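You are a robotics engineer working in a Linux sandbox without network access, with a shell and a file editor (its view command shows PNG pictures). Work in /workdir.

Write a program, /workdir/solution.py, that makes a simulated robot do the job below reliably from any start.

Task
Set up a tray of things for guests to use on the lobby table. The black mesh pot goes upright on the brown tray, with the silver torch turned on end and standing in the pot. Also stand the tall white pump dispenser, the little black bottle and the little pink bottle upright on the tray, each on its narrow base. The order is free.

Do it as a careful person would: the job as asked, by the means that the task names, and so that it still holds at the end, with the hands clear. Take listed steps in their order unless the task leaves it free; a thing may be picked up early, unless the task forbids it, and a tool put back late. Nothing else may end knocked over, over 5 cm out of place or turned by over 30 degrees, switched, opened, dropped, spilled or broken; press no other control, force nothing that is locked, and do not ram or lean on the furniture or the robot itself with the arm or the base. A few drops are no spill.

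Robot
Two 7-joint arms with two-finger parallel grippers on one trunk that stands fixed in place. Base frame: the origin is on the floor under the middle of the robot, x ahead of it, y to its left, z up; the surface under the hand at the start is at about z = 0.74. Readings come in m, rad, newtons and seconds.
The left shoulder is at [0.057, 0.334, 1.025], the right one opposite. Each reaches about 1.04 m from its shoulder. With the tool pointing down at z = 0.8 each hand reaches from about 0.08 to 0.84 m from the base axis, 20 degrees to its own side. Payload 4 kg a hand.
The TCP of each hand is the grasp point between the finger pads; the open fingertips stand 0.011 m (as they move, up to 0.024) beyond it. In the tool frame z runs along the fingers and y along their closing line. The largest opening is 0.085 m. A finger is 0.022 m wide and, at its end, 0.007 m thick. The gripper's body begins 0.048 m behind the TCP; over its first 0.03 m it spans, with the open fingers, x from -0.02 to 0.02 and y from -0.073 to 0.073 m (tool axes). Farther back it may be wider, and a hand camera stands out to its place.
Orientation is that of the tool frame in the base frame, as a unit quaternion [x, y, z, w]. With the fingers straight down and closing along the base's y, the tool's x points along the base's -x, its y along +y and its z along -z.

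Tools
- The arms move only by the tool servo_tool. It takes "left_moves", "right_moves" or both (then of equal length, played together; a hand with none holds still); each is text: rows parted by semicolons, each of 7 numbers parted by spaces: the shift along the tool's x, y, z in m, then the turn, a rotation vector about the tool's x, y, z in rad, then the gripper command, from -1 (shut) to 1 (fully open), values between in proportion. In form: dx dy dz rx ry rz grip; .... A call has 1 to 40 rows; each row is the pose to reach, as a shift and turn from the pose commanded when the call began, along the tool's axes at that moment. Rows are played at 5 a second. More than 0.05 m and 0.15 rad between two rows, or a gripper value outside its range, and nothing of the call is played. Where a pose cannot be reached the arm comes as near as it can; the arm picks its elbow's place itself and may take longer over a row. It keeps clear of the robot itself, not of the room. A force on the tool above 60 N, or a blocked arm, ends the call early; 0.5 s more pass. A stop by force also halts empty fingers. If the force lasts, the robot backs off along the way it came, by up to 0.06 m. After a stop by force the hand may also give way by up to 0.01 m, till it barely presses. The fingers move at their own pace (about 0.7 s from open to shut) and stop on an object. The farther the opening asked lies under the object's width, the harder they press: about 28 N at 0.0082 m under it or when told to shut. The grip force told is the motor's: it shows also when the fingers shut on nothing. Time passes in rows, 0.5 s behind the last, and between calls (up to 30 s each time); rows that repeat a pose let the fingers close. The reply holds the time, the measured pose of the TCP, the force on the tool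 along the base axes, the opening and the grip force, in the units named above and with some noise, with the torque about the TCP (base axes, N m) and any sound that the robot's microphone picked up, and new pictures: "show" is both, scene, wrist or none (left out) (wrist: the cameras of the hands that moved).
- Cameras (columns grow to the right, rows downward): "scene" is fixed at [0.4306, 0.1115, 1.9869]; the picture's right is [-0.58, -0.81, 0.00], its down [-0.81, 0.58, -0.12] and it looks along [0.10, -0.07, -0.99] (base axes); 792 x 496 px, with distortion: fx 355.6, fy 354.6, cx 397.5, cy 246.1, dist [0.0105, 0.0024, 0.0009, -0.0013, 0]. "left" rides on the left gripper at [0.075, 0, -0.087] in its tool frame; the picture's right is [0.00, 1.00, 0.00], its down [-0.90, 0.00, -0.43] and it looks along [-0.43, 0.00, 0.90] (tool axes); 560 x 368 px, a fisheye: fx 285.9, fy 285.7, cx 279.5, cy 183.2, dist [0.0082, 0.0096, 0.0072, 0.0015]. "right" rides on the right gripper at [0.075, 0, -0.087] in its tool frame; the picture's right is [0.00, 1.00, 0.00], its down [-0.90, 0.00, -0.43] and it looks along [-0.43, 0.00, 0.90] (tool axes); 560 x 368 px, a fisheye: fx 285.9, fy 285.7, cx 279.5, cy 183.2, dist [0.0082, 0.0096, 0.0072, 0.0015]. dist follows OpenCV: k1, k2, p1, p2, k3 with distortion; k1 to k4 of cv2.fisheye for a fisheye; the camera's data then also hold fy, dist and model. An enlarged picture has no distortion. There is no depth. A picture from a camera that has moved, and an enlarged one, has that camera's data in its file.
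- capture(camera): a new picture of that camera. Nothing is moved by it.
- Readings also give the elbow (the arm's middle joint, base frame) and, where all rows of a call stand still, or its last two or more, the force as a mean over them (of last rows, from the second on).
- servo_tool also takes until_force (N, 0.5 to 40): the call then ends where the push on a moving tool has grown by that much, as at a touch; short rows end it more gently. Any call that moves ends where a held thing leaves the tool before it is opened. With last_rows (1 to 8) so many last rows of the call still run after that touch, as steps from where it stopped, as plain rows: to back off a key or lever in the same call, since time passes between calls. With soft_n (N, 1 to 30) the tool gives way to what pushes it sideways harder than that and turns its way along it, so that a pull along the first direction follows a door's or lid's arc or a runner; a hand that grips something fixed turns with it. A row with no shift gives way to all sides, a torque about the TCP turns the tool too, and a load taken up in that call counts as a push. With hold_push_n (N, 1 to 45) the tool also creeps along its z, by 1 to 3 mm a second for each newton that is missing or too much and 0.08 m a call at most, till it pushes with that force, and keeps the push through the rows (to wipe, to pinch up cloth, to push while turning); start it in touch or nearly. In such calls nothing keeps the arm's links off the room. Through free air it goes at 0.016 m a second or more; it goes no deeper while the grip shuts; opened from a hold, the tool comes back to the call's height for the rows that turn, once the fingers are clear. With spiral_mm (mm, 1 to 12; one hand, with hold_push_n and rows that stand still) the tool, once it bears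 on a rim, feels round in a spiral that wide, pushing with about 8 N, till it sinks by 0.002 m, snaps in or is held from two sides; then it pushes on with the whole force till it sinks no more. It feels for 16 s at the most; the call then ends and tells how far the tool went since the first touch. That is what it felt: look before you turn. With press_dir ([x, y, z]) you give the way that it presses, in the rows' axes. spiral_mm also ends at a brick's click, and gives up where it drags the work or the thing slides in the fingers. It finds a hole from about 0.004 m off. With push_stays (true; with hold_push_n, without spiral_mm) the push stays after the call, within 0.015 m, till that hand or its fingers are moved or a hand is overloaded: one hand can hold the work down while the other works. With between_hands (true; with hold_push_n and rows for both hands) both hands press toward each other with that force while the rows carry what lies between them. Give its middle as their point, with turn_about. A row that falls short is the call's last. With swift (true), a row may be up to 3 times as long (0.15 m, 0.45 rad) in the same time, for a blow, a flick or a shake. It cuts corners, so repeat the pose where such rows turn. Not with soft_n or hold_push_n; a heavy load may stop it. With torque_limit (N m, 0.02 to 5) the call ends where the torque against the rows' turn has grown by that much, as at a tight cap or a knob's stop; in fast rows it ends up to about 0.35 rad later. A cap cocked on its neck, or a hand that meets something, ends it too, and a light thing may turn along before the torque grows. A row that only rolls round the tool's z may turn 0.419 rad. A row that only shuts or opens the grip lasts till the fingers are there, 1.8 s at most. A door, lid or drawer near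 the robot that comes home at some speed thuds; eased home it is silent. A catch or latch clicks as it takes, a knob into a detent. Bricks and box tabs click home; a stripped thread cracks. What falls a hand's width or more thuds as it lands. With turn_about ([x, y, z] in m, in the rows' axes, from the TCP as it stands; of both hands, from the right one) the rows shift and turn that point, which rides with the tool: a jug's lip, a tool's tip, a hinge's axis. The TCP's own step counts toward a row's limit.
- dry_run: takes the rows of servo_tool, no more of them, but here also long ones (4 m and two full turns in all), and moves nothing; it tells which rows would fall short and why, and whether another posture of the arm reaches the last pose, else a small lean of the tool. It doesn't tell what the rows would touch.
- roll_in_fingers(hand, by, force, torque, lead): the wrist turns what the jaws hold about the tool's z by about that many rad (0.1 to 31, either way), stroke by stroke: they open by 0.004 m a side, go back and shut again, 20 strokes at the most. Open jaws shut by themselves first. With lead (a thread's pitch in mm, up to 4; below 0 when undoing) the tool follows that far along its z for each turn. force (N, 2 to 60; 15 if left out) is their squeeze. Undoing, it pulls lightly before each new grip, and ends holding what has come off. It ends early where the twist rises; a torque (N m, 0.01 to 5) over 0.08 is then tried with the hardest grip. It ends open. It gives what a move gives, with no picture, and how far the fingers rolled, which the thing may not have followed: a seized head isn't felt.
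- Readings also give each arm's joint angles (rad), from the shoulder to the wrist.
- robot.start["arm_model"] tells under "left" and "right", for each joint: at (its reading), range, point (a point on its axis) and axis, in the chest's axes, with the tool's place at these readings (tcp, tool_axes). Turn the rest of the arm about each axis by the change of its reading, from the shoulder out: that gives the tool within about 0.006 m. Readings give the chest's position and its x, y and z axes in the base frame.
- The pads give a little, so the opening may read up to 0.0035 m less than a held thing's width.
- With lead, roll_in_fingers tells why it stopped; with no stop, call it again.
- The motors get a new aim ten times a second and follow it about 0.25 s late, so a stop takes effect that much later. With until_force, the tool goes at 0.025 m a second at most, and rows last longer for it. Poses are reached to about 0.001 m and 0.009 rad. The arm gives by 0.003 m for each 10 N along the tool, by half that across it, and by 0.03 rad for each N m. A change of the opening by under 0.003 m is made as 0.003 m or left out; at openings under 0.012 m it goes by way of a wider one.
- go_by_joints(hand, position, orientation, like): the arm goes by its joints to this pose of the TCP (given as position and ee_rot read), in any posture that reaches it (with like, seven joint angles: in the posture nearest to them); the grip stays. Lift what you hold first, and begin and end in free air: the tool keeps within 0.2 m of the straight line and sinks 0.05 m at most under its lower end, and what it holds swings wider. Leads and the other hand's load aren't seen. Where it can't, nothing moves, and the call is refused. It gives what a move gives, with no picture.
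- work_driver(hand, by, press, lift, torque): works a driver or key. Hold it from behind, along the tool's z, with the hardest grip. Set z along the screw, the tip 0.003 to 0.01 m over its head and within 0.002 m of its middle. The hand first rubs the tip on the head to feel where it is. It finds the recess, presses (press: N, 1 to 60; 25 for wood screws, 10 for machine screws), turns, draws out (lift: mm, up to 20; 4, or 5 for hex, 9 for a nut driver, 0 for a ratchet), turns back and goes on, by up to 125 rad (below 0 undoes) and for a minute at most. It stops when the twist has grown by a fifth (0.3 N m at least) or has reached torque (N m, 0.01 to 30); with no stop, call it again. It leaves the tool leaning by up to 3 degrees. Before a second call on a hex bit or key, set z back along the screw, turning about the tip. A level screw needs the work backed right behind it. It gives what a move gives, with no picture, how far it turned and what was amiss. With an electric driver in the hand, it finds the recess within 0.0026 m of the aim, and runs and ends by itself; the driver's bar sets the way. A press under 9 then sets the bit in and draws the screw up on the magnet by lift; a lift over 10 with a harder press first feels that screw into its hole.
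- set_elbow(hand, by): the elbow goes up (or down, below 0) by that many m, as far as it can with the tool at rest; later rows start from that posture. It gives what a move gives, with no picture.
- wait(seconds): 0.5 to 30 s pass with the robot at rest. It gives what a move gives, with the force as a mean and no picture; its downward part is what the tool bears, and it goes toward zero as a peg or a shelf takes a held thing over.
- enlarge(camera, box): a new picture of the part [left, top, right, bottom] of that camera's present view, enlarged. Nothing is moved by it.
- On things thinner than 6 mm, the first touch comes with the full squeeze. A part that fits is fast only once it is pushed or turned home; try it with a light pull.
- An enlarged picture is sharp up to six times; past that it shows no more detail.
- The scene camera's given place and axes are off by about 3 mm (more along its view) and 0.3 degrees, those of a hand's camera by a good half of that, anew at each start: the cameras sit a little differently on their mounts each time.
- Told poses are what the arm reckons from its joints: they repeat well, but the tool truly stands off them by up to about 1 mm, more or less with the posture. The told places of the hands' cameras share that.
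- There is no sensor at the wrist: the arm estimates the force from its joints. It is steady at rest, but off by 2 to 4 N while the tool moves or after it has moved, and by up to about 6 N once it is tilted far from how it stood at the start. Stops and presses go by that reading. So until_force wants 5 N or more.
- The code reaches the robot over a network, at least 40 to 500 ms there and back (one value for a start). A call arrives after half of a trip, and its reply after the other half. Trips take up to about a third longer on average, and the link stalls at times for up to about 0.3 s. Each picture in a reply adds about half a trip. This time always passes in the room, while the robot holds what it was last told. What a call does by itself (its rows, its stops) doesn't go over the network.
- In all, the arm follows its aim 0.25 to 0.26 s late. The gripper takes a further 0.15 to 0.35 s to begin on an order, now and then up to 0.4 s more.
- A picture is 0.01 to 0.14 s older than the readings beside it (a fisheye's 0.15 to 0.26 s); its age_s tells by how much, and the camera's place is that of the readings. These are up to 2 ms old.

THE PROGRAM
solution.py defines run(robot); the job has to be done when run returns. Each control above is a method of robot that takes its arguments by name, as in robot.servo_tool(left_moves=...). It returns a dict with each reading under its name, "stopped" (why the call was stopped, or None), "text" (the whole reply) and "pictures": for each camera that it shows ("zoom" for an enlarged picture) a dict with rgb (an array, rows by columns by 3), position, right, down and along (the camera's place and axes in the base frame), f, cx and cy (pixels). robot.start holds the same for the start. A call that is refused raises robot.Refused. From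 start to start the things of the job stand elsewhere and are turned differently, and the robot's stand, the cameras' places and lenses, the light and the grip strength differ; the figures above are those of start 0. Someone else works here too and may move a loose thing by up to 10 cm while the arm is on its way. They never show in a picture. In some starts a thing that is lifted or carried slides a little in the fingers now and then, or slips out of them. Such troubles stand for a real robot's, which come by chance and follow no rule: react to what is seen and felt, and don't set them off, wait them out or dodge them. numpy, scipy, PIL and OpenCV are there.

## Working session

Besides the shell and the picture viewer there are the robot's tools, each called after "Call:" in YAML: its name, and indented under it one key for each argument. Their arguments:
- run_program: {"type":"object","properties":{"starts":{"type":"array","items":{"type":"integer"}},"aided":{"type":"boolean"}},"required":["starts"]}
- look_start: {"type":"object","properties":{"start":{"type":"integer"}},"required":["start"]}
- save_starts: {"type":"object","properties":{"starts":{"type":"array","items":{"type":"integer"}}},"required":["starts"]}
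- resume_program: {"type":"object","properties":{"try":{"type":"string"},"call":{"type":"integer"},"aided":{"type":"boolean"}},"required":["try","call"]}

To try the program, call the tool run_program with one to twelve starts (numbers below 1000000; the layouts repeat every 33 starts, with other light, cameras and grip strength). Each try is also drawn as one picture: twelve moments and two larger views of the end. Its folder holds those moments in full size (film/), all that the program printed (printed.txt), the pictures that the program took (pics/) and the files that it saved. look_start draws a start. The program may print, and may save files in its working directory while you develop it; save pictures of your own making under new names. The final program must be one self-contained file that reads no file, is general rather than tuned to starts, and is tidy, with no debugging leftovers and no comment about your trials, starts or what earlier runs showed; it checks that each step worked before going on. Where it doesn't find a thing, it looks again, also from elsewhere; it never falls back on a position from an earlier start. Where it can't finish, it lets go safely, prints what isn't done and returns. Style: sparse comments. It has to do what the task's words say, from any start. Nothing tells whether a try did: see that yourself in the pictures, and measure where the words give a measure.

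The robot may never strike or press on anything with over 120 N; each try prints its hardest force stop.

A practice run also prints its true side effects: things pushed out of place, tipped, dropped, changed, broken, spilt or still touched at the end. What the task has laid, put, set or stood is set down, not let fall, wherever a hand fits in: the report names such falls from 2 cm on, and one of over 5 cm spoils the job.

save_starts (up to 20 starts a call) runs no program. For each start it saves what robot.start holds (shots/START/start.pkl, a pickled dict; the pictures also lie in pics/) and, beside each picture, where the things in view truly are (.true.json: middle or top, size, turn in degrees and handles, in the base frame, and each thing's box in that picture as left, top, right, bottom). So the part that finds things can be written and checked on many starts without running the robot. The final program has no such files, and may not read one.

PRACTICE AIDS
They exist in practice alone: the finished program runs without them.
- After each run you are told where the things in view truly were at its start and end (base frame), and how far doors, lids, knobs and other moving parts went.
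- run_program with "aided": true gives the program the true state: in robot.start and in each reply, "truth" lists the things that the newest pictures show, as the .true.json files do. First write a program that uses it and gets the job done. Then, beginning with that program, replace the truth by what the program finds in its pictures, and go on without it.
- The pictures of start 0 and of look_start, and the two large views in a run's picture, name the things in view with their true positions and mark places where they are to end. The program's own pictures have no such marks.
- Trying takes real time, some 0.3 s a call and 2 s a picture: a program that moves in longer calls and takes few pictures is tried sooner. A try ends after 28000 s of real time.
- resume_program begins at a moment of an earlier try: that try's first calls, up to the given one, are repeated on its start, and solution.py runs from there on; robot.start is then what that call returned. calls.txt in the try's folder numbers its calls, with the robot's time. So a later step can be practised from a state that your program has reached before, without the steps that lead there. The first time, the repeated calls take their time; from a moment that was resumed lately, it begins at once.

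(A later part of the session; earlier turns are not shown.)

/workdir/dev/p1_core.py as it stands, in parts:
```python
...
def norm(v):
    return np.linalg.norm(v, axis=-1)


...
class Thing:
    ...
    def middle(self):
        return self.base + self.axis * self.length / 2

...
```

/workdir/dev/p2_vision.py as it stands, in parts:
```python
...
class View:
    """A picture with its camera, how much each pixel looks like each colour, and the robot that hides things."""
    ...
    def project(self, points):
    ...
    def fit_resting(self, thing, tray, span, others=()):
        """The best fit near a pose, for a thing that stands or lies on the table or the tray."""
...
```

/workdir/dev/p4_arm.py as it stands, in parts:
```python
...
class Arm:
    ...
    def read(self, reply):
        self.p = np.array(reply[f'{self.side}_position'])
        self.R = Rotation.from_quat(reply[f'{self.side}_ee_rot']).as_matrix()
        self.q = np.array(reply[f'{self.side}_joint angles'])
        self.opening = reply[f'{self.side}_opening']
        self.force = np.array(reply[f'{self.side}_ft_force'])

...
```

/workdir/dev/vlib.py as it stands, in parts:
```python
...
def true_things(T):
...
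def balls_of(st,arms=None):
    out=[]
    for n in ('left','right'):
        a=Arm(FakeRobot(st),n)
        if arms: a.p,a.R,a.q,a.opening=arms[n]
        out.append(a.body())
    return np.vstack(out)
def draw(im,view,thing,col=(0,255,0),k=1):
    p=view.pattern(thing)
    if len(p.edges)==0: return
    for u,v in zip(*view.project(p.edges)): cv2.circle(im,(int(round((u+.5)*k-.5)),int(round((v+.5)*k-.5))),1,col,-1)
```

```bash
cd /workdir && cat dev/p2_vision.py
```

```text
# ---------------------------------------------------------------- seeing

COLOURS = {'table': (165, 115, 95), 'white': (235, 230, 220), 'label': (190, 175, 210), 'black': (50, 48, 46),
           'pink': (235, 170, 185), 'silver': (215, 205, 190), 'mesh': (100, 75, 65),
           'brass': (170, 150, 110), 'walnut': (90, 55, 35)}
AZIMUTHS = (np.arange(28) + 0.5) * 2 * np.pi / 28

Pattern = namedtuple('Pattern', 'edges normals contrasts edge_weights faces colours face_weights seen')
Sighting = namedtuple('Sighting', 'score seen thing')


def ramp(x, low, high):
    return np.clip((x - low) / (high - low), 0, 1)


def blur(image, sigma):
    return cv2.GaussianBlur(image, (0, 0), sigma)


class View:
    """A picture with its camera, how much each pixel looks like each colour, and the robot that hides things."""

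    def __init__(self, picture, robot_balls):
        self.eye, self.focal = np.array(picture['position']), picture['f']
        self.axes = np.column_stack([picture[k] for k in ('right', 'down', 'along')]).astype(np.float32)
        self.picture, self.robot_balls = picture, robot_balls
        self.rgb = blur(picture['rgb'].astype(np.float32), 0.7)
        r, g, b = cv2.split(self.rgb)
        warmth = (r - b) / (r + b + 20)
        pink = ramp((b - g) / (r + 1), -.065, -.015) * ramp((r - g) / (r + 1), .06, .14) * ramp(g, 70, 105)
        pale = ramp(warmth, .22, .1) * ramp(g, 85, 145) * (1 - pink)
        black = ramp(r, 135, 90) * ramp(r - b, 42, 18)
        sigma = 0.004 * self.focal / max(0.2, self.eye[2] - TABLE)
        rough = np.sqrt(blur((g - blur(g, sigma)) ** 2, sigma))
        self.maps = {'white': pale, 'label': np.maximum(pale, ramp(b - g, 0, 15)), 'black': black, 'pink': pink,
                     'silver': ramp(warmth, .25, .12) * ramp(g, 70, 140) * (1 - pink),
                     'mesh': ramp(blur(black, sigma), 0, .45), 'walnut': ramp(g, 115, 70),
                     'brass': ramp(rough, 12, 32) * ramp(blur((g - b) / (r + 20), sigma), .06, .13)}

    def project(self, points):
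        picture = self.picture
        x, y, z = np.moveaxis((points - self.eye).astype(np.float32) @ self.axes, -1, 0)
        if picture.get('model') == 'fisheye':
            r = np.hypot(x, y) + 1e-9
            angle = np.arctan2(r, z)
            scale = angle * np.polyval(np.float32([*picture['dist'][::-1], 1]), angle * angle) / r
            a, b = x * scale, y * scale
        else:
            a, b = x / np.maximum(z, 1e-3), y / np.maximum(z, 1e-3)
            if 'dist' in picture:
                k1, k2, p1, p2, k3 = picture['dist']
                r2 = a * a + b * b
                scale = 1 + r2 * (k1 + r2 * (k2 + r2 * k3))
                a, b = (a * scale + 2 * p1 * a * b + p2 * (r2 + 2 * a * a),
                        b * scale + 2 * p2 * a * b + p1 * (r2 + 2 * b * b))
        return (np.float32(a * self.focal + picture['cx']),
                np.float32(b * picture.get('fy', self.focal) + picture['cy']))

    def sample(self, image, points):
        return cv2.remap(image, *self.project(points), cv2.INTER_LINEAR, borderMode=cv2.BORDER_REPLICATE)

    def shows(self, points, others=()):
        """Which points are in the picture, with neither the robot nor one of the other things before them."""
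        u, v = self.project(points)
        rows, columns = self.rgb.shape[:2]
        balls = [self.robot_balls]
        for thing in others:
            heights = np.arange(0.015, thing.length, 0.015)
            radii = np.interp(heights, *np.array([o[:2] for o in thing.shape.outline]).T)
            balls.append(np.column_stack([thing.base + np.outer(heights, thing.axis), radii]))
        balls = np.vstack(balls)
        balls = balls[norm(balls[:, :3] - self.eye) > balls[:, 3] + 0.015]
        offsets, ranges = balls[:, :3] - self.eye, norm(points - self.eye)
        along = unit(points - self.eye) @ offsets.T
        hidden = (np.sum(offsets ** 2, 1) - along ** 2 < balls[:, 3] ** 2) & (along > 0) & (along < ranges[:, None])
        return (u > 2) & (u < columns - 3) & (v > 2) & (v < rows - 3) & ~hidden.any(1)

    def pattern(self, thing, others=()):
        """The edges and the coloured faces that the thing would show in this picture."""
        outline = thing.shape.outline
        profile = np.array([o[:2] for o in outline], float)
        height = (self.eye - thing.base) @ thing.axis
        toward = self.eye - thing.base - height * thing.axis
        u = unit(toward) if norm(toward) > 1e-6 else across(thing.axis)[0]
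        v = np.cross(thing.axis, u)

        def radial(angles):
            return np.outer(np.cos(angles), u) + np.outer(np.sin(angles), v)

        def surface(s, r, directions):
            return thing.base + thing.axis * s + directions * r

        ring, tangents = radial(AZIMUTHS), radial(AZIMUTHS + np.pi / 2)
        edges, faces, fronts = [], [], []
        for (s0, r0), (s1, r1), (_, _, colour) in zip(profile, profile[1:], outline):
            length = np.hypot(s1 - s0, r1 - r0)
            nr, ns = (s1 - s0) / length, (r0 - r1) / length
            lean, lift = nr * norm(toward), ns * (height - s0) - nr * r0
            facing = lean * np.cos(AZIMUTHS) + lift
            fronts.append(facing > 0)
            count = int(length / 0.008) + 1
            for t in (np.arange(count) + 0.5) / count:
                s, r = s0 + t * (s1 - s0), r0 + t * (r1 - r0)
                faces += [(point, colour, weight * r * length / count)
                          for point, weight in zip(surface(s, r, ring[::2]), facing[::2]) if weight > 0]
                if abs(lift) < abs(lean):
                    for d in radial(np.arccos(-lift / lean) * np.array([1, -1])):
                        edges.append((surface(s, r, d), (thing.axis * nr - d * ns) * length / count,
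                                      -(d * nr + thing.axis * ns), colour, 'table'))
        for i in range(1, len(profile) - 1):
            (s, r), before, after = profile[i], profile[i - 1] - profile[i], profile[i + 1] - profile[i]
            convex = after[0] * before[1] - after[1] * before[0] < 0
            for d, tangent, below, above in zip(ring, tangents, fronts[i - 1], fronts[i]):
                colours = outline[i - 1][2] if below else 'table', outline[i][2] if above else 'table'
                if colours[0] != colours[1] and (convex or below == above):
                    inward, colours = (before, colours) if below else (after, colours[::-1])
                    edges.append((surface(s, r, d), tangent * r * 2 * np.pi / len(ring),
                                  thing.axis * inward[0] + d * inward[1], *colours))

        def unhidden(points):
            ray = points[:, None] + unit(self.eye - points)[:, None] * np.geomspace(.004, .13, 12)[:, None]
            s = (ray - thing.base) @ thing.axis
            r = norm(ray - thing.base - s[..., None] * thing.axis)
            return ~(r < np.interp(s, *profile.T, left=0, right=0) - 0.0007).any(1)

        points, strokes, inward = (np.array([e[k] for e in edges]) for k in range(3))
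        normals = np.cross(strokes, unit(self.eye - points))
        weights = norm(normals) * unhidden(points)
        normals = unit(normals) * np.sign(np.sum(normals * inward, 1))[:, None]
        contrasts = unit([np.subtract(COLOURS[e[3]], COLOURS[e[4]]) for e in edges])
        keep = (weights > 0) & self.shows(points, others)
        spots, colours, areas = (np.array([f[k] for f in faces]) for k in range(3))
        shown = unhidden(spots) & self.shows(spots, others)
        return Pattern(points[keep], normals[keep], contrasts[keep], weights[keep],
                       spots[shown], colours[shown], areas[shown], weights[keep].sum() / weights.sum())

    def match(self, pattern, turns, shifts, reach):
        """How well the pattern fits, from 0 to 1, after each of the given motions."""
        if len(pattern.edges) < 6 or len(pattern.faces) < 3:
            return np.zeros(len(shifts))

        def moved(points):
            return points @ turns.transpose(0, 2, 1) + shifts[:, None]

        step = pattern.normals * np.maximum(reach, 1.3 * norm(pattern.edges - self.eye) / self.focal)[:, None]
        jump = self.sample(self.rgb, moved(pattern.edges + step)) - self.sample(self.rgb, moved(pattern.edges - step))
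        size = norm(jump) + 1e-6
        edge = size ** 2 / (size ** 2 + 36 ** 2) * (0.65 + 0.35 * np.sum(jump * pattern.contrasts, -1) / size)
        colour, total = 0, 0
        for name in np.unique(pattern.colours):
            mine = pattern.colours == name
            areas = pattern.face_weights[mine]
            colour += self.sample(self.maps[name], moved(pattern.faces[mine])) @ areas / np.sqrt(areas.sum())
            total += np.sqrt(areas.sum())
        return (edge @ pattern.edge_weights / pattern.edge_weights.sum()) ** 0.6 * (0.1 + 0.9 * colour / total) ** 0.4

    def rate(self, thing, others=()):
        pattern = self.pattern(thing, others)
        return Sighting(self.match(pattern, np.eye(3)[None], np.zeros((1, 3)), 0)[0], pattern.seen, thing)

    def fit(self, thing, slides, swings=(), others=(), pivot=None):
        """Moves the thing to its best fit: by up to each vector in slides, and each turn in swings."""
        count = {1: 21, 2: 9, 3: 7}.get(len(slides) + len(swings), 5)
        grid = np.array(list(product(np.linspace(-1, 1, count), repeat=len(slides) + len(swings))))
        grid = grid[np.argsort(norm(grid), kind='stable')]
        slides, swings = np.reshape(slides, (-1, 3)), np.reshape(swings, (-1, 3))
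        while True:
            centre = thing.middle if pivot is None else pivot
            turns = turn(grid[:, len(slides):] @ swings)
            shifts = grid[:, :len(slides)] @ slides + centre - turns @ centre
            step = 2 * norm(slides).max() / (count - 1)
            best = self.match(self.pattern(thing, others), turns, shifts, min(0.7 * step, 0.003)).argmax()
            thing = Thing(thing.name, turns[best] @ thing.base + shifts[best], turns[best] @ thing.axis)
            if step < 0.0008:
                return self.rate(thing, others)
            slides, swings = slides * 0.42, swings * 0.42

    def fit_resting(self, thing, tray, span, others=()):
        """The best fit near a pose, for a thing that stands or lies on the table or the tray."""
        flat = np.eye(3)[:2] * span
        swings = [] if thing.upright else [UP * min(0.25, 14 * span)]
        sighting = self.fit(thing, flat, swings, others)
        settled = rest(thing.name, sighting.thing.middle, sighting.thing.axis, tray)
        if norm(settled.base - sighting.thing.base) > 0.002:
            sighting = self.fit(settled, flat / span * 0.005, swings, others)
        return sighting

    def propose(self, name, area, tray, lying, count):
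        """Poses within the area where the thing's colours lie along its axis and not beside it."""
        xs, ys = (np.arange(low, high, 0.008 if lying else 0.005) for low, high in area)
        places = np.stack([*np.meshgrid(xs, ys), np.zeros((len(ys), len(xs)))], -1)
        places[..., 2] = (tray.floor(places) if tray else TABLE) - TABLE
        sigma = 0.003 * self.focal / norm(places[len(ys) // 2, len(xs) // 2] + UP * TABLE - self.eye)
        axes = heading(np.radians(np.arange(0, 360, 12))) if lying else [UP]
        maps, found = {}, []
        for axis in axes:
            thing = rest(name, np.zeros(3), axis, None)
            heights, radii = np.array([o[:2] for o in thing.shape.outline]).T
            aside = unit(np.cross(places + thing.middle - self.eye, thing.axis))
            total = 0
            for s in np.linspace(0.06, 0.94, 7) * thing.length:
                colour = thing.shape.outline[np.searchsorted(heights, s) - 1][2]
                if not lying:
                    colour = {'black': 'black', 'pink': 'pink'}.get(name, colour) if s < .07 else colour
                if colour not in maps:
                    maps[colour] = blur(self.maps[colour], sigma)
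                centre, flank = places + thing.base + thing.axis * s, aside * (np.interp(s, heights, radii) + 0.009)
                inner = aside * np.interp(s, heights, radii) * 0.72
                left, right, *on = (self.sample(maps[colour], centre + d) for d in (flank, -flank, inner, -inner))
                total = total + on[0] + on[1] + self.sample(maps[colour], centre) - left - right
            peaks = total == cv2.dilate(total, np.ones((5, 5)))
            for i in np.argsort(-total[peaks])[:count]:
                found.append((total[peaks][i], rest(name, places[peaks][i], axis, tray)))
        chosen = []
        for _, thing in sorted(found, key=lambda x: -x[0]):
            if len(chosen) < count and all(norm(thing.middle - c.middle) > 0.018 or thing.axis @ c.axis < 0.9
                                           for c in chosen):
                chosen.append(thing)
        return chosen

    def search(self, name, area, tray, lying, others=(), count=6):
        """The best sighting of a standing or of a lying thing within the area."""
        sightings = [self.fit_resting(thing, tray, 0.012, others)
                     for thing in self.propose(name, area, tray, lying, count)]
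        return max((s for s in sightings if s.seen > 0.4), key=lambda s: s.score, default=Sighting(0, 0, None))

    def find_tray(self, area, others=()):
        """The tray's pose, from the lines of its rim; with the score of its weakest side."""
        pixel = 0.002
        xs, ys = (np.arange(low - 0.19, high + 0.19, pixel) for low, high in area)
        plane = np.stack([*np.meshgrid(xs, ys), np.full((len(ys), len(xs)), TABLE + 0.016)], -1)
        red = np.log(self.sample(self.rgb[..., 0].copy(), plane) + 25)
        coarse = plane[::4, ::4]
        shown = np.array([self.shows(row, others) for row in coarse], np.float32)
        shown = cv2.resize(shown, None, fx=4, fy=4)[:len(ys), :len(xs)]
        gx, gy = cv2.Sobel(red, -1, 1, 0) / 8, cv2.Sobel(red, -1, 0, 1) / 8
        total = blur(gx * gx + gy * gy, 1.2) + 0.035 ** 2
        lines = [blur(gx * gx - gy * gy, 1.2) / total * shown, blur(2 * gx * gy, 1.2) / total * shown]
        best = (-1, 0, None)

        def sides(yaw):
            axes = Tray((0, 0), yaw).axes
            half = TRAY_HALF - 0.003
            for k, sign in product((0, 1), (-1, 1)):
                run = np.linspace(-1, 1, 30)[:, None] * (half[1 - k] - 0.015) * axes[1 - k]
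                yield (run + sign * half[k] * axes[k]) / pixel, 1 - 2 * k

        def rate(yaw, columns, rows):
            along = lines[0] * np.float32(np.cos(2 * yaw)) + lines[1] * np.float32(np.sin(2 * yaw))
            means, seen = [], []
            for offsets, sign in sides(yaw):
                at = np.float32(columns[:, None] + offsets[:, 0]), np.float32(rows[:, None] + offsets[:, 1])
                means.append(sign * cv2.remap(along, *at, cv2.INTER_LINEAR).mean(1))
                seen.append(cv2.remap(shown, *at, cv2.INTER_LINEAR).mean(1))
            weakest = np.min((means + 0.03 * np.ones(1)) / (np.array(seen) + 0.1), 0)
            return (np.mean(means, 0) / (np.mean(seen, 0) + 0.05) + weakest) / 2, np.mean(seen, 0)

        columns, rows = (a.ravel() for a in np.meshgrid(np.arange(95, len(xs) - 94, 3.), np.arange(95, len(ys) - 94, 3.)))
        yaws = np.radians(np.arange(0, 180, 3))
        for _ in range(2):
            for yaw in yaws:
                score, seen = rate(yaw, columns, rows)
                i = (score * (seen > 0.4)).argmax()
                if score[i] > best[0] and seen[i] > 0.4:
                    best = score[i], seen[i], Tray((xs[0] + columns[i] * pixel, ys[0] + rows[i] * pixel), yaw)
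            if best[2] is None:
                break
            near = (best[2].centre - (xs[0], ys[0]))[:, None] / pixel + np.arange(-4, 4.1, 0.5)
            columns, rows = (a.ravel() for a in np.meshgrid(*near))
            yaws = best[2].yaw + np.radians(np.arange(-3, 3.1, 0.5))
        return Sighting(*best)


def rest(name, middle, axis, tray):
    """The thing at rest with its middle over a place: standing, or lying along the axis on whatever is under it."""
    shape = SHAPES[name]
    length, place = shape.outline[-1][0], middle * (1 - UP)
    if axis[2] > 0.9:
        return Thing(name, place + UP * (tray.floor(place) if tray else TABLE), UP)
    axis = unit(axis * (1 - UP))
    s = np.linspace(0.002, length - 0.002, 21)
    points = place + np.outer(s - length / 2, axis)
    ground = np.full(len(s), TABLE)
    if tray:
        ground = np.where(np.abs(tray.inset(points) - 0.002) < 0.005, TABLE + TRAY_RIM, tray.floor(points))
    needed = ground + np.interp(s, *np.array([o[:2] for o in shape.outline]).T)
    slopes = np.linspace(-0.5, 0.5, 101)
    heights = (needed - np.outer(slopes, s - 0.42 * length)).max(1)
    slope, height = slopes[heights.argmin()], heights.min()
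    axis = unit(axis + UP * slope)
    return Thing(name, place + UP * (height + 0.08 * length * slope) - axis * length / 2, axis)
```

```bash
cd /workdir && cat dev/p3_plan.py
```

```text
# ---------------------------------------------------------------- planning

HOVER = 1.08
CARRY = TABLE + TRAY_RIM + 0.018
TRUNK = [(np.array([-.04, 0, 1.3]), UP, .6, .05), (np.array([.06, .33, .9]), UP, .18, .055),
         (np.array([.06, -.33, .9]), UP, .18, .055)]
SPACING = {'pump': .075, 'pot': .06, 'black': .04, 'pink': .04}

Grasp = namedtuple('Grasp', 'arm style p R posture way')


def jaw_opening(thing):
    """How far the fingers stand open when they go round a thing."""
    return {'pump': FULL_OPENING, 'pot': .032}.get(thing.name, .062)


def grasp_pose(thing, style, toward):
    """The tool's pose for a grip; it leans from the thing's axis in the direction toward."""
    height, tilt, camera, wall = style
    z = np.sin(tilt) * toward - np.cos(tilt) * thing.axis
    x = camera * (np.cos(tilt) * toward + np.sin(tilt) * thing.axis)
    y = np.cross(z, x)
    return thing.base + thing.axis * height + y * wall * POT_WALL, np.column_stack([x, y, z])


def grasp_at(thing, style, toward, floor):
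    """As grasp_pose, raised as far as keeps the fingertips off the floor."""
    p, R = grasp_pose(thing, style, toward)
    lowest = p[2] + finger_reach(thing.shape.width) * R[2, 2] - 0.011 * abs(R[2, 0])
    return p + UP * max(0, floor + 0.0035 - lowest), R


def grasp_styles(thing):
    walls = (-1, 1) if thing.name == 'pot' else (0,)
    cameras = (1,) if thing.name == 'pump' else (1, -1)
    tilts = [35, 45] if thing.name == 'pot' and not thing.upright else thing.shape.tilts
    return [(height, np.radians(tilt), camera, wall) for height, tilt, camera, wall
            in product(thing.shape.grips, tilts, cameras, walls) if tilt or camera > 0]


def grasp_directions(thing):
    u, v = across(thing.axis)
    if abs(thing.axis[2]) < 0.9:
        return [-v]
    return [u * np.cos(a) + v * np.sin(a) for a in np.radians(np.arange(0, 360, 12))]


def standoff(thing):
    return {'pot': .085, 'torch': .08}.get(thing.name, .1)


def raised(chain, p, R):
    """Over p, drawn in to stay within reach, with the whole hand well above all that stands on the table."""
    high = p.copy()
    high[..., 2] = np.maximum(p[..., 2], HOVER + 0.04 * np.maximum(0, -R[..., 2, 0]))
    wrist = high - 0.31 * R[..., :, 2] - chain.points[1]
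    beyond = norm(wrist[..., :2]) - np.sqrt(0.68 ** 2 - wrist[..., 2] ** 2)
    return high - unit(wrist * [1, 1, 0]) * np.maximum(0, beyond)[..., None]


def crowding(gap):
    return 4 * np.maximum(0, 1 - gap / 0.04) ** 2 + 100 * (gap < 0.006)


class Planner:
    """Rates tool poses and paths among the things as they were last seen."""

    def __init__(self, tray, things, leave_out):
        self.tray = tray
        self.others = [t for t in things.values() if t.name != leave_out]
        self.cylinders = TRUNK + [c for t in self.others for c in t.cylinders()]

    def gap(self, centres, radii):
        """Per row of balls, the least distance to a thing, the tray's rim or the table."""
        height = centres[..., 2] - TABLE
        rim = np.hypot(np.maximum(np.abs(self.tray.inset(centres) - .005) - .005, 0),
                       np.maximum(height - TRAY_RIM, 0))
        floor = 2 * height - radii
        floor[..., :FINGER_BALLS] += 0.04
        least = np.minimum(rim + 0.004, floor)
        for middle, axis, half, radius in self.cylinders:
            d = centres - middle
            along = d @ axis
            out = np.sqrt(np.maximum(np.einsum('...i,...i', d, d) - along ** 2, 0)) - radius
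            least = np.minimum(least, np.hypot(np.maximum(out, 0), np.maximum(np.abs(along) - half, 0)))
        return (least - radii).min(-1)

    def tool_gap(self, p, R, balls):
        return self.gap(p[:, None] + balls[:, :3] @ R.transpose(0, 2, 1), balls[:, 3])

    def rate_ends(self, arm, thing, p, R):
        """Cost and posture of poses where the open hand goes round the thing or leaves it."""
        balls = hand_balls(jaw_opening(thing))
        back = p - R[:, :, 2] * standoff(thing)
        high = raised(arm.chain, back, R)
        gap = np.min([self.tool_gap(at, R, balls) for at in
                      (*np.linspace(p, back, 4), *np.linspace(back, high, 6)[1:4])], 0)
        cost, q = crowding(gap), np.zeros((len(p), 7))
        ok = cost < 100
        if ok.any():
            reached = q[ok] = arm.chain.posture(p[ok], R[ok])[0]
            for at, rounds in ((p, 1), (back, 5), (high, 9)):
                reached, miss = arm.chain.solve(reached, at[ok], R[ok], rounds)
                gap = self.gap(arm.chain.links(reached)[:, 3:], Chain.LINK_RADII[3:])
                cost[ok] += (arm.chain.strain(reached) + crowding(gap)) / 2 + 100 * (miss > 0.002)
        return cost, q

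    def rate_paths(self, arm, q, paths, balls, free):
        """Follows paths of equally many poses; balls[i] are checked on leg i, the tool is free on legs in free."""
        ps, Rs = (np.array([[pose[k] for pose in path] for path in paths]) for k in (0, 1))
        gap, strain, travel, miss = np.ones(len(q)), np.zeros(len(q)), np.zeros(len(q)), np.zeros(len(q))
        for leg in range(ps.shape[1] - 1):
            shift = ps[:, leg + 1] - ps[:, leg]
            swing = turn_of(Rs[:, leg].transpose(0, 2, 1) @ Rs[:, leg + 1])
            count = int(max(norm(shift).max() / 0.03, norm(swing).max() / 0.15)) + 1
            for t in np.arange(1, count + 1) / count:
                p, R = ps[:, leg] + shift * t, Rs[:, leg] @ turn(swing * t)
                reached, error = arm.chain.solve(q, p, R, 3)
                travel, q, miss = travel + norm(reached - q), reached, np.maximum(miss, error)
                strain = np.maximum(strain, arm.chain.strain(q))
                gap = np.minimum(gap, self.gap(arm.chain.links(q)[:, 3:], Chain.LINK_RADII[3:]))
                if leg in free:
                    gap = np.minimum(gap, self.gap(p[:, None] + balls[..., :3] @ R.transpose(0, 2, 1), balls[..., 3]))
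        return crowding(gap) + strain + 0.15 * travel + 100 * (miss > 0.003)

    @staticmethod
    def stands(held, spots):
        """Tool poses that stand the held thing upright on the spots, from all sides."""
        level = align(held.axis, UP)
        Rs = turn(np.outer(np.radians(np.arange(0, 360, 12)), UP)) @ level
        R = np.tile(Rs, (len(spots), 1, 1))
        index = np.repeat(np.arange(len(spots)), len(Rs))
        return spots[index] - R @ held.base, R, index

    def carry_paths(self, held, p0, R0, p1, R1):
        """Ways to carry the held thing, the lowest and straightest first, each with its own cost."""
        start, end = held.from_tool(p0, R0), held.from_tool(p1, R1)
        lowest = min(start.base[2], (start.base + start.axis * held.length)[2])
        lowest -= held.radius * np.sqrt(max(0, 1 - start.axis[2] ** 2))
        over = max(CARRY, end.base[2] + (SHAPES['pot'].solid[0][1] + 0.02) * (held.name == 'torch'))
        aside = unit(np.cross(UP, p1 - p0))
        middle = R0 @ turn(turn_of(R0.T @ R1) / 2)
        for rise, offset in [(0, 0), (0, .07), (0, -.07), (0, .15), (0, -.15), (.09, 0), (.19, 0)]:
            a = p0 + UP * max(0, CARRY + rise - lowest)
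            b = p1 + UP * (max(over, CARRY + rise) - end.base[2])
            via = (a + b) / 2 + aside * offset
            if start.axis[2] < 0.9:
                a[2] = max(a[2], min(b[2], TABLE + 0.1))
                via[2] = max(a[2], b[2])
            yield [(p0, R0), (a, R0), (via, middle), (b, R1), (p1, R1)], 12 * rise + 4 * abs(offset)

    def rate_carries(self, arm, jobs):
        """The cheapest way for each job (held thing, posture, start pose, end pose)."""
        paths, costs, qs, balls = [], [], [], []
        for held, q, start, end in jobs:
            load = np.vstack([hand_balls(held.shape.width), held.balls()])
            for path, cost in self.carry_paths(held, *start, *end):
                paths.append(path), costs.append(cost), qs.append(q), balls.append(load)
        total = costs + self.rate_paths(arm, np.array(qs), paths, np.array(balls), free=(1, 2))
        total = total.reshape(len(jobs), -1)
        return [(row.min(), paths[i * len(row) + row.argmin()]) for i, row in enumerate(total)]

    def plan_carry(self, arm, held, spots, spot_costs):
        """The path that takes what the arm holds to one of the spots, or None."""
        p, R, index = self.stands(held, spots)
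        cost, q = self.rate_ends(arm, held, p, R)
        cost += spot_costs[index]
        order = [i for i in np.argsort(cost + 0.25 * norm(q - arm.q))[:16] if cost[i] < 50]
        if not order:
            return None
        rated = self.rate_carries(arm, [(held, arm.q, (arm.p, arm.R), (p[i], R[i])) for i in order])
        total, path = min(((cost[i] + c, path) for i, (c, path) in zip(order, rated)), key=lambda x: x[0])
        return path if total < 50 else None

    def plan_grasp(self, arms, thing, spots, spot_costs):
        """The grasp from which the thing is best stood on one of the spots, or None."""
        floor = self.tray.floor(thing.middle)
        plans = []
        for arm in arms:
            pairs = []
            for style in grasp_styles(thing):
                poses = [grasp_at(thing, style, toward, floor) for toward in grasp_directions(thing)]
                p0, R0 = (np.array(x) for x in zip(*poses))
                take, q0 = self.rate_ends(arm, thing, p0, R0)
                if take.min() > 50:
                    continue
                take += 0.6 * style[1] * thing.upright * (thing.name != 'pump') + 0.5 * (style[2] < 0)
                held = thing.to_tool(p0[0], R0[0])
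                p1, R1, index = self.stands(held, spots)
                put, q1 = self.rate_ends(arm, thing, p1, R1)
                ends = take[:, None] + put + spot_costs[index]
                guess = ends + 0.25 * norm(q0[:, None] - q1)
                for i in np.argsort(guess.min(1))[:4]:
                    for j in np.argsort(guess[i])[:1 if thing.upright else 8]:
                        pairs.append((guess[i, j], ends[i, j], style, (held, q0[i], poses[i], (p1[j], R1[j]))))
            pairs = [pair for pair in sorted(pairs, key=lambda x: x[0])[:24] if pair[0] < 50]
            if pairs:
                rated = self.rate_carries(arm, [pair[3] for pair in pairs])
                plans += [(ends + cost, Grasp(arm, style, *job[2], job[1], path))
                          for (_, ends, style, job), (cost, path) in zip(pairs, rated)]
        cost, grasp = min(plans, key=lambda x: x[0], default=(100, None))
        return grasp if cost < 50 else None


def choose_spots(name, tray, things, waiting):
    """Spots on the tray for a thing, with costs that leave room for the things still waiting."""
    names = [name] + [n for n in waiting if n != name and n in SPACING]
    fixed = [t for t in things.values() if t.name not in names and tray.inset(t.middle) > -0.03]
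    liking = {'pump': (-6, 1), 'pot': (1, -3), 'black': (1.5, 1.5), 'pink': (1.5, 1.5)}

    def squeeze(distance, wanted):
        return 30 * np.maximum(0, wanted + 0.01 - distance) + 300 * np.maximum(0, wanted - 0.025 - distance)

    grids, total = [], 0
    for i, n in enumerate(names):
        spots = tray.spots(SHAPES[n].solid[0][2], 0.025 if i == 0 else 0.05)
        cost = (spots[:, :2] - tray.centre) @ liking[n]
        for other in fixed:
            for end in (other.base, other.middle, other.base + other.axis * other.length):
                cost = cost + squeeze(norm((spots - end)[:, :2]), SPACING[n] + SPACING.get(other.name, .04)) / 3
        shape = [-1 if k == i else 1 for k in range(len(names))]
        grids.append(spots.reshape(*shape, 3))
        total = total + cost.reshape(shape)
        for k in range(i):
            total = total + squeeze(norm(grids[i] - grids[k]), SPACING[n] + SPACING[names[k]])
    cost = total.reshape(len(total), -1).min(1)
    spots, chosen = grids[0].reshape(-1, 3), []
    for i in np.argsort(cost):
        if len(chosen) < 6 and all(norm(spots[i] - spots[k]) > 0.04 for k in chosen):
            chosen.append(i)
    return spots[chosen], 2 * (cost[chosen] - cost.min())
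```

```bash
cd /workdir && cat dev/p4_arm.py dev/aided.py dev/vlib.py dev/ev1.py
```

```text
# ---------------------------------------------------------------- moving

class Arm:
    def __init__(self, robot, side):
        self.robot, self.side = robot, side
        self.chain = Chain(robot.start, side)
        self.grip, self.parked, self.stopped = 1.0, False, None
        self.read(robot.start)
        self.aim = self.p, self.R

    def read(self, reply):
        self.p = np.array(reply[f'{self.side}_position'])
        self.R = Rotation.from_quat(reply[f'{self.side}_ee_rot']).as_matrix()
        self.q = np.array(reply[f'{self.side}_joint angles'])
        self.opening = reply[f'{self.side}_opening']
        self.force = np.array(reply[f'{self.side}_ft_force'])

    def at(self, p, R, slack=0.004):
        return norm(self.p - p) < slack and norm(turn_of(self.R.T @ R)) < 10 * slack

    def play(self, poses, **options):
        """Plays the poses as rows; tells whether the last one was reached."""
        self.parked = False
        for first in range(0, len(poses), 40):
            part, (p0, R0) = poses[first:first + 40], self.aim
            rows = '; '.join(' '.join(f'{x:.5f}' for x in (*(p - p0) @ R0, *turn_of(R0.T @ R), self.grip))
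                             for p, R in part)
            reply = self.robot.servo_tool(**{f'{self.side}_moves': rows}, **options)
            self.read(reply)
            self.stopped = reply['stopped']
            if self.stopped or not self.at(*part[-1], slack=0.015):
                self.aim = self.p, self.R
                return False
            self.aim = part[-1]
        return True

    def follow(self, waypoints, stride=0.04, swing=0.13, **options):
        """Goes through the poses on straight lines, easing in and out of each."""
        poses, (p0, R0) = [], self.aim
        for p1, R1 in waypoints:
            vector = turn_of(R0.T @ R1)
            count = int(np.pi / 2 * max(norm(p1 - p0) / stride, norm(vector) / swing)) + 1
            for t in (1 - np.cos(np.arange(1, count + 1) * np.pi / count)) / 2:
                poses.append((p0 + (p1 - p0) * t, R0 @ turn(vector * t)))
            p0, R0 = p1, R1
        return self.play(poses + poses[-1:], **options)

    def lower(self, depth, force):
        """Goes straight down, slowly; tells whether it met something."""
        p, R = self.aim
        steps = np.linspace(0, depth, int(depth / 0.0016) + 2)[1:]
        return not self.play([(p - UP * step, R) for step in steps], until_force=force)

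    def set_opening(self, width):
        self.grip = 2 * width / FULL_OPENING - 1
        self.play([self.aim] * 4)

    def go(self, p, R, posture):
        """Travels through free air by the joints."""
        try:
            reply = self.robot.go_by_joints(hand=self.side, position=p.tolist(), like=posture.tolist(),
                                            orientation=Rotation.from_matrix(R).as_quat().tolist())
        except self.robot.Refused:
            return False
        self.read(reply)
        self.parked, arrived = False, self.at(p, R, slack=0.01)
        self.aim = (p, R) if arrived else (self.p, self.R)
        return arrived

    def rise(self):
        p, R = self.aim
        high = raised(self.chain, p, R)
        if high[2] > p[2] + 0.005:
            self.follow([((p + high) / 2 * UP + p * (1 - UP), R), (high, R)])

    def park(self):
        """Goes beside the table, out of the way of the cameras and of the other arm."""
        if self.parked:
            return
        self.rise()
        sign = 1 if self.side == 'left' else -1
        p = np.array([0.25, sign * 0.62, 1.13])
        R = turn(UP * sign * 1.0) @ np.diag([1.0, -1.0, -1.0])
        posture = self.chain.posture(p[None], R[None])[0][0]
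        self.parked = self.go(p, R, posture) or self.follow([(p, R)])

    def body(self):
        """The arm and hand as balls in the base frame."""
        hand = hand_balls(self.opening)
        hand[:, :3] = self.p + hand[:, :3] @ self.R.T
        column = beads(self.chain.points[1] - UP * 0.27, self.chain.points[1], 0.05, 6)
        return np.vstack([hand, np.column_stack([self.chain.links(self.q[None])[0], Chain.LINK_RADII]), column])


import pickle, time
NAMES={'pen pot':'pot','torch':'torch','hand gel pump bottle':'pump','shoe spray bottle':'black','lotion bottle':'pink','desk bell':'bell'}
np.set_printoptions(precision=3,suppress=True,linewidth=160)
class Job:
    def __init__(s,robot):
        s.robot=robot; s.arms=[Arm(robot,n) for n in ('left','right')]; s.things={}; s.log=[]; s.T={}
        s.truth(robot.start)
    def truth(s,r):
        for t in r['truth']:
            if 'size' not in t: continue
            s.T[t['name']]=t
            if t['name']=='guest room tray': s.tray=Tray(t['centre'],np.radians(t['yaw']))
            n=NAMES.get(t['name'])
            if not n: continue
            c=np.array(t['centre']); L=0.171 if n=='pump' else SHAPES[n].outline[-1][0]
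            if n=='torch' and t['tilt']<20:
                a=-heading(np.radians(t['yaw'])); a[2]=-0.052; a=unit(a); s.things[n]=Thing(n,c-[0,0,.0045]-a*.0835,a)
            else: s.things[n]=Thing(n,c-UP*L/2,UP)
    def look(s,tag,name,cams):
        for cam in cams:
            if cam in('tiles','overview'):
                p=s.robot.start['pictures']['scene']
                d=np.array([[x,y,z] for x in (.17,1.0) for y in (-.46,.46) for z in (.74,)])-p['position']
                u=np.stack([d@p['right'],d@p['down']],1)/(d@p['along'])[:,None]*p['f']+[p['cx'],p['cy']]
                lo,hi=np.clip(u.min(0),0,[792,496]),np.clip(u.max(0),0,[792,496])
                boxes=[[*lo,*hi]] if cam=='overview' else [[*(lo+(hi-lo)*k*.44),*(lo+(hi-lo)*(k*.44+.56))] for k in np.array([[0,0],[1,0],[0,1],[1,1]])]
                rs=[s.robot.enlarge(camera='scene',box=[int(x) for x in b]) for b in boxes]; pics=[r['pictures']['zoom'] for r in rs]; r=rs[-1]
            else:
                r=s.robot.capture(camera=cam); pics=[r['pictures'][cam]]
            s.truth(r)
            s.log.append(dict(tag=tag,name=name,cam=cam,pics=pics,truth=dict(s.T),fresh=[t['name'] for t in r['truth']],arms={a.side:(a.p,a.R,a.q,a.opening) for a in s.arms}))
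    def raw(s,n): return s.T[[k for k,v in NAMES.items() if v==n][0]]
    def rel(s,a,n):
        t=s.raw(n); return f"rel {(np.array(t['centre'])-a.p)@a.R} tilt {t['tilt']} yaw {t['yaw']} foot {t['foot_top_z'][0]} op {a.opening} F {a.force} {a.stopped or ''}"
    def spots(s,n,wait):
        if n=='torch': return s.things['pot'].base[None]+UP*POT_FLOOR,np.zeros(1)
        return choose_spots(n,s.tray,s.things,wait)
    def transfer(s,n,wait):
        old=s.things[n]; g=Planner(s.tray,s.things,n).plan_grasp(s.arms,old,*s.spots(n,wait))
        if g is None: print(n,'no plan'); return False
        a=g.arm; print(n,a.side,np.round(g.style,2))
        for b in s.arms:
            if b is not a: b.park()
        back=g.p-g.R[:,2]*standoff(old); high=raised(a.chain,back,g.R); q=g.posture[None]
        for at in (back,high): q,_=a.chain.solve(q,at[None],g.R[None],8)
        a.rise()
        if not a.go(high,g.R,q[0]): print('go failed'); return False
        a.set_opening(jaw_opening(old))
        for tag,p in (('high',high),('back',back),('grasp',g.p)):
            if tag!='high' and not a.follow([(p,g.R)],stride=0.04 if tag=='back' else 0.02): print('short',tag,a.stopped,a.p-p)
            s.look(tag,n,[a.side]+['overview']*(tag=='high'))
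            if norm(s.things[n].middle-old.middle)>0.004:
                print(' MOVED at',tag,s.things[n].middle-old.middle); a.follow([(back,g.R)]*(tag=='grasp')+[(high,g.R)]); return None
        a.set_opening(0); s.look('shut',n,[a.side]); print(' shut',s.rel(a,n))
        held=s.things[n].to_tool(a.p,a.R) if n!='torch' else old.to_tool(g.p,g.R)
        path=Planner(s.tray,s.things,n).plan_carry(a,held,*s.spots(n,wait)) or g.way
        for tag,pose in zip(('lift','via','over'),path[1:4]):
            ok=a.follow([pose],stride=0.03); s.look(tag,n,[a.side]+['overview']*(tag=='over')); print(' ',tag,ok,s.rel(a,n))
            if a.stopped: a.set_opening(FULL_OPENING); a.rise(); return False
        p,R=path[-1]
        a.follow([(p+UP*0.018,R)],stride=0.02); s.look('low',n,[a.side])
        hit=a.lower(0.026,6); s.look('down',n,[a.side]); print('  down',hit,'dz %.4f'%(a.p[2]-p[2]),s.rel(a,n))
        a.set_opening(jaw_opening(old)); p,R=a.aim
        a.follow([(p-R[:,2]*standoff(old),R)],stride=0.025); s.look('left',n,[a.side]); print('  left',s.raw(n)['centre'],s.raw(n)['tilt'],s.raw(n)['foot_top_z'])
        a.rise(); return True
    def run(s):
        for a in s.arms: a.park()
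        s.look('survey',None,['tiles','overview'])
        wait=['pump','pot','torch','black','pink']
        for k in range(9):
            if not wait: break
            r=s.transfer(wait[0],wait)
            if r is not None: wait.pop(0)
        for a in s.arms: a.park()
        s.look('end',None,['tiles','overview'])
        pickle.dump((s.log,{k:v for k,v in s.robot.start.items() if k!='truth'}),open('log.pkl','wb'))
def run(robot): Job(robot).run()
import sys,time,pickle,glob,json
for f in ('p1_core','p2_vision','p3_plan','p4_arm'): exec(open(f'/workdir/dev/{f}.py').read())
np.set_printoptions(precision=3,suppress=True,linewidth=200)
NAMES={'pen pot':'pot','torch':'torch','hand gel pump bottle':'pump','shoe spray bottle':'black','lotion bottle':'pink','desk bell':'bell'}
class FakeRobot:
    def __init__(s,st): s.start=st
def true_things(T):
    out={}
    for k,n in NAMES.items():
        t=T.get(k)
        if not t or 'size' not in t: continue
        c=np.array(t['centre']); L=0.171 if n=='pump' else SHAPES[n].outline[-1][0]
        if n=='torch' and t['tilt']<20:
            a=-heading(np.radians(t['yaw'])); a[2]=-0.052; a=unit(a); out[n]=Thing(n,c-[0,0,.0045]-a*.0835,a)
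        else: out[n]=Thing(n,c-UP*L/2,UP)
    t=T['guest room tray']; return Tray(t['centre'],np.radians(t['yaw'])),out
def balls_of(st,arms=None):
    out=[]
    for n in ('left','right'):
        a=Arm(FakeRobot(st),n)
        if arms: a.p,a.R,a.q,a.opening=arms[n]
        out.append(a.body())
    return np.vstack(out)
def draw(im,view,thing,col=(0,255,0),k=1):
    p=view.pattern(thing)
    if len(p.edges)==0: return
    for u,v in zip(*view.project(p.edges)): cv2.circle(im,(int(round((u+.5)*k-.5)),int(round((v+.5)*k-.5))),1,col,-1)
exec(open('/workdir/dev/vlib.py').read())
AREA=((.17,1.0),(-.46,.46))
for r in sys.argv[1:]:
    log,st=pickle.load(open(f'{r}/log.pkl','rb'))
    for e in log:
        if e['cam']!='overview' or e['tag'] not in('survey','end'): continue
        t0=time.time(); V=View(e['pics'][0],balls_of(st,e['arms'])); tray,T=true_things(e['truth'])
        s=V.find_tray(AREA); o=f"{r[-3:]} {e['tag'][:3]} tray {s.score:.2f} {norm(s.thing.centre-tray.centre)*1000:.0f}mm {(np.degrees(s.thing.yaw-tray.yaw)+90)%180-90:.0f}d"
        for n in SHAPES:
            a=V.search(n,AREA,s.thing,False); b=V.search(n,AREA,s.thing,True) if n!='bell' else Sighting(0,0,None)
            best=max(a,b,key=lambda x:x.score)
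            o+=f" |{n} {a.score:.2f}/{b.score:.2f} "+(f"{norm(best.thing.middle-T[n].middle)*1000:.0f}mm" if n in T else '')
        print(o,f'{time.time()-t0:.0f}s',flush=True)
```

```bash
cd /workdir && ls runs/008_start100 runs/008_start100/pics | head -60; ls shots | head -50; ls shots/0 shots/0/pics; du -sh runs shots; df -h /workdir
```

```text
runs/008_start100:
calls.txt
film
film.png
log.pkl
pics
printed.txt
solution.py

runs/008_start100/pics:
000_left.json
000_left.png
000_right.json
000_right.png
000_scene.json
000_scene.png
005_zoom.json
005_zoom.png
006_zoom.json
006_zoom.png
007_zoom.json
007_zoom.png
008_zoom.json
008_zoom.png
009_zoom.json
009_zoom.png
013_left.json
013_left.png
014_zoom.json
014_zoom.png
016_left.json
016_left.png
019_left.json
019_left.png
021_left.json
021_left.png
023_left.json
023_left.png
026_left.json
026_left.png
028_left.json
028_left.png
029_zoom.json
029_zoom.png
031_left.json
031_left.png
034_left.json
034_left.png
038_left.json
038_left.png
044_left.json
044_left.png
045_zoom.json
045_zoom.png
048_left.json
048_left.png
050_left.json
050_left.png
052_left.json
052_left.png
0
1
10
11
12
13
14
15
16
17
18
19
2
20
21
22
23
24
25
26
27
28
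29
3
30
31
32
33
34
35
36
37
38
39
4
5
6
7
8
9
shots/0:
pics
start.pkl

shots/0/pics:
000_left.json
000_left.png
000_left.true.json
000_right.json
000_right.png
000_right.true.json
000_scene.json
000_scene.png
000_scene.true.json
648M	runs
141M	shots
Filesystem      Size  Used Avail Use% Mounted on
/dev/vda        252G  2.2G   79G   3% /
```

```bash
cd /workdir && cat > dev/dbg2.py <<'EOF'
exec(open('/workdir/dev/vlib.py').read())
ims=[]
for r in sys.argv[1:]:
    log,st=pickle.load(open(f'{r}/log.pkl','rb'))
    e=[e for e in log if e['cam']=='overview' and e['tag']=='survey'][0]
    ims.append(e['pics'][0]['rgb'])
im=np.vstack([np.hstack(ims[i:i+2]) for i in range(0,len(ims),2)])
cv2.imwrite('/workdir/v/a.png',im[...,::-1])
EOF
python3 dev/dbg2.py runs/008_start10{0,1,3,4}
```

```text
(no output)
```

View /workdir/v/a.png

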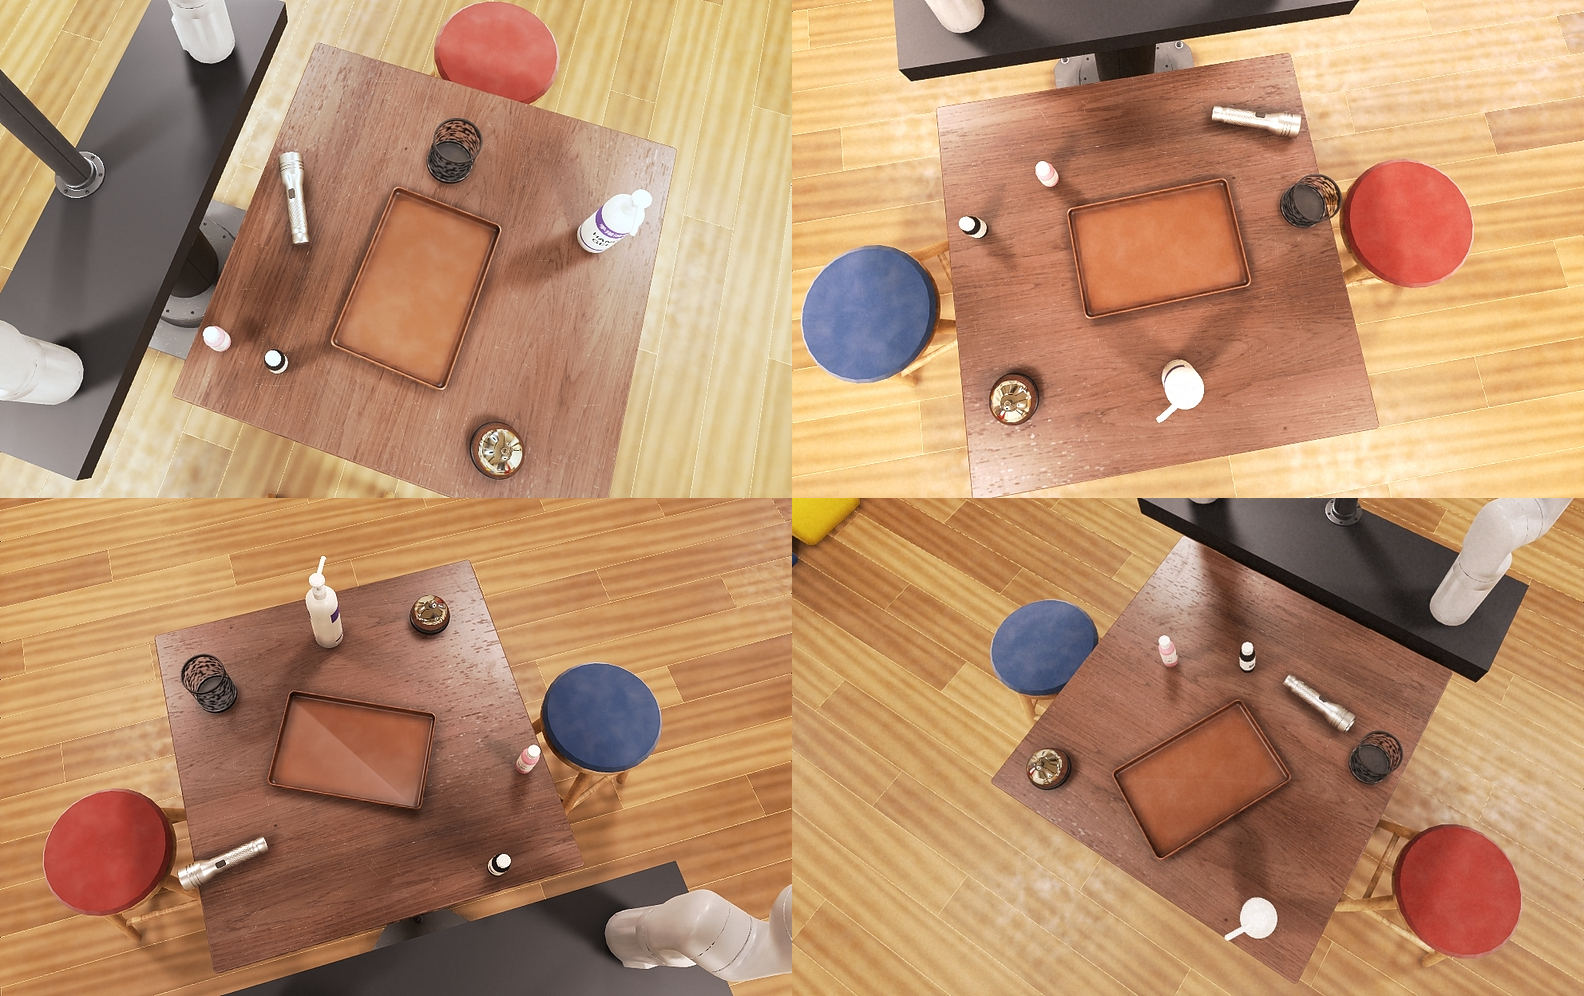

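```bash
cd /workdir && cat > dev/dbg3.py <<'EOF'
exec(open('/workdir/dev/vlib.py').read())
rows=[]
for r in sys.argv[1:]:
    log,st=pickle.load(open(f'{r}/log.pkl','rb'))
    e=[e for e in log if e['cam']=='overview' and e['tag']=='survey'][0]
    V=View(e['pics'][0],balls_of(st,e['arms'])); tray,T=true_things(e['truth'])
    row=[];o=r[-3:]
    for n in ('black','pink','pot','bell'):
        s=V.fit_resting(T[n],tray,0.012); o+=f' {n} {s.score:.2f} {norm(s.thing.base-T[n].base)*1000:.0f}mm'
        u,v=[int(x[0]) for x in V.project(T[n].middle[None])]
        h=22 if n in('black','pink') else 44; k=88//h*2
        im=cv2.resize(e['pics'][0]['rgb'],None,fx=k,fy=k,interpolation=cv2.INTER_CUBIC); im2=im.copy(); draw(im2,V,s.thing,k=k)
        c=lambda im: cv2.getRectSubPix(im,(176,176),(u*k,v*k))
        row+= [c(im2)]
        if n in('black','pot'):
            m=cv2.resize(V.maps['black' if n=='black' else 'mesh'],None,fx=k,fy=k); row.append(c(np.dstack([(m*255).astype(np.uint8)]*3)))
    print(o); rows.append(np.hstack(row))
cv2.imwrite('/workdir/v/a.png',np.vstack(rows)[...,::-1])
EOF
python3 dev/dbg3.py runs/008_start10{0,1,3,4,5,6}
```

```text
Traceback (most recent call last):
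  File "/workdir/dev/dbg3.py", line 9, in <module>
    s=V.fit_resting(T[n],tray,0.012); o+=f' {n} {s.score:.2f} {norm(s.thing.base-T[n].base)*1000:.0f}mm'
                    ~^^^
KeyError: 'bell'
```

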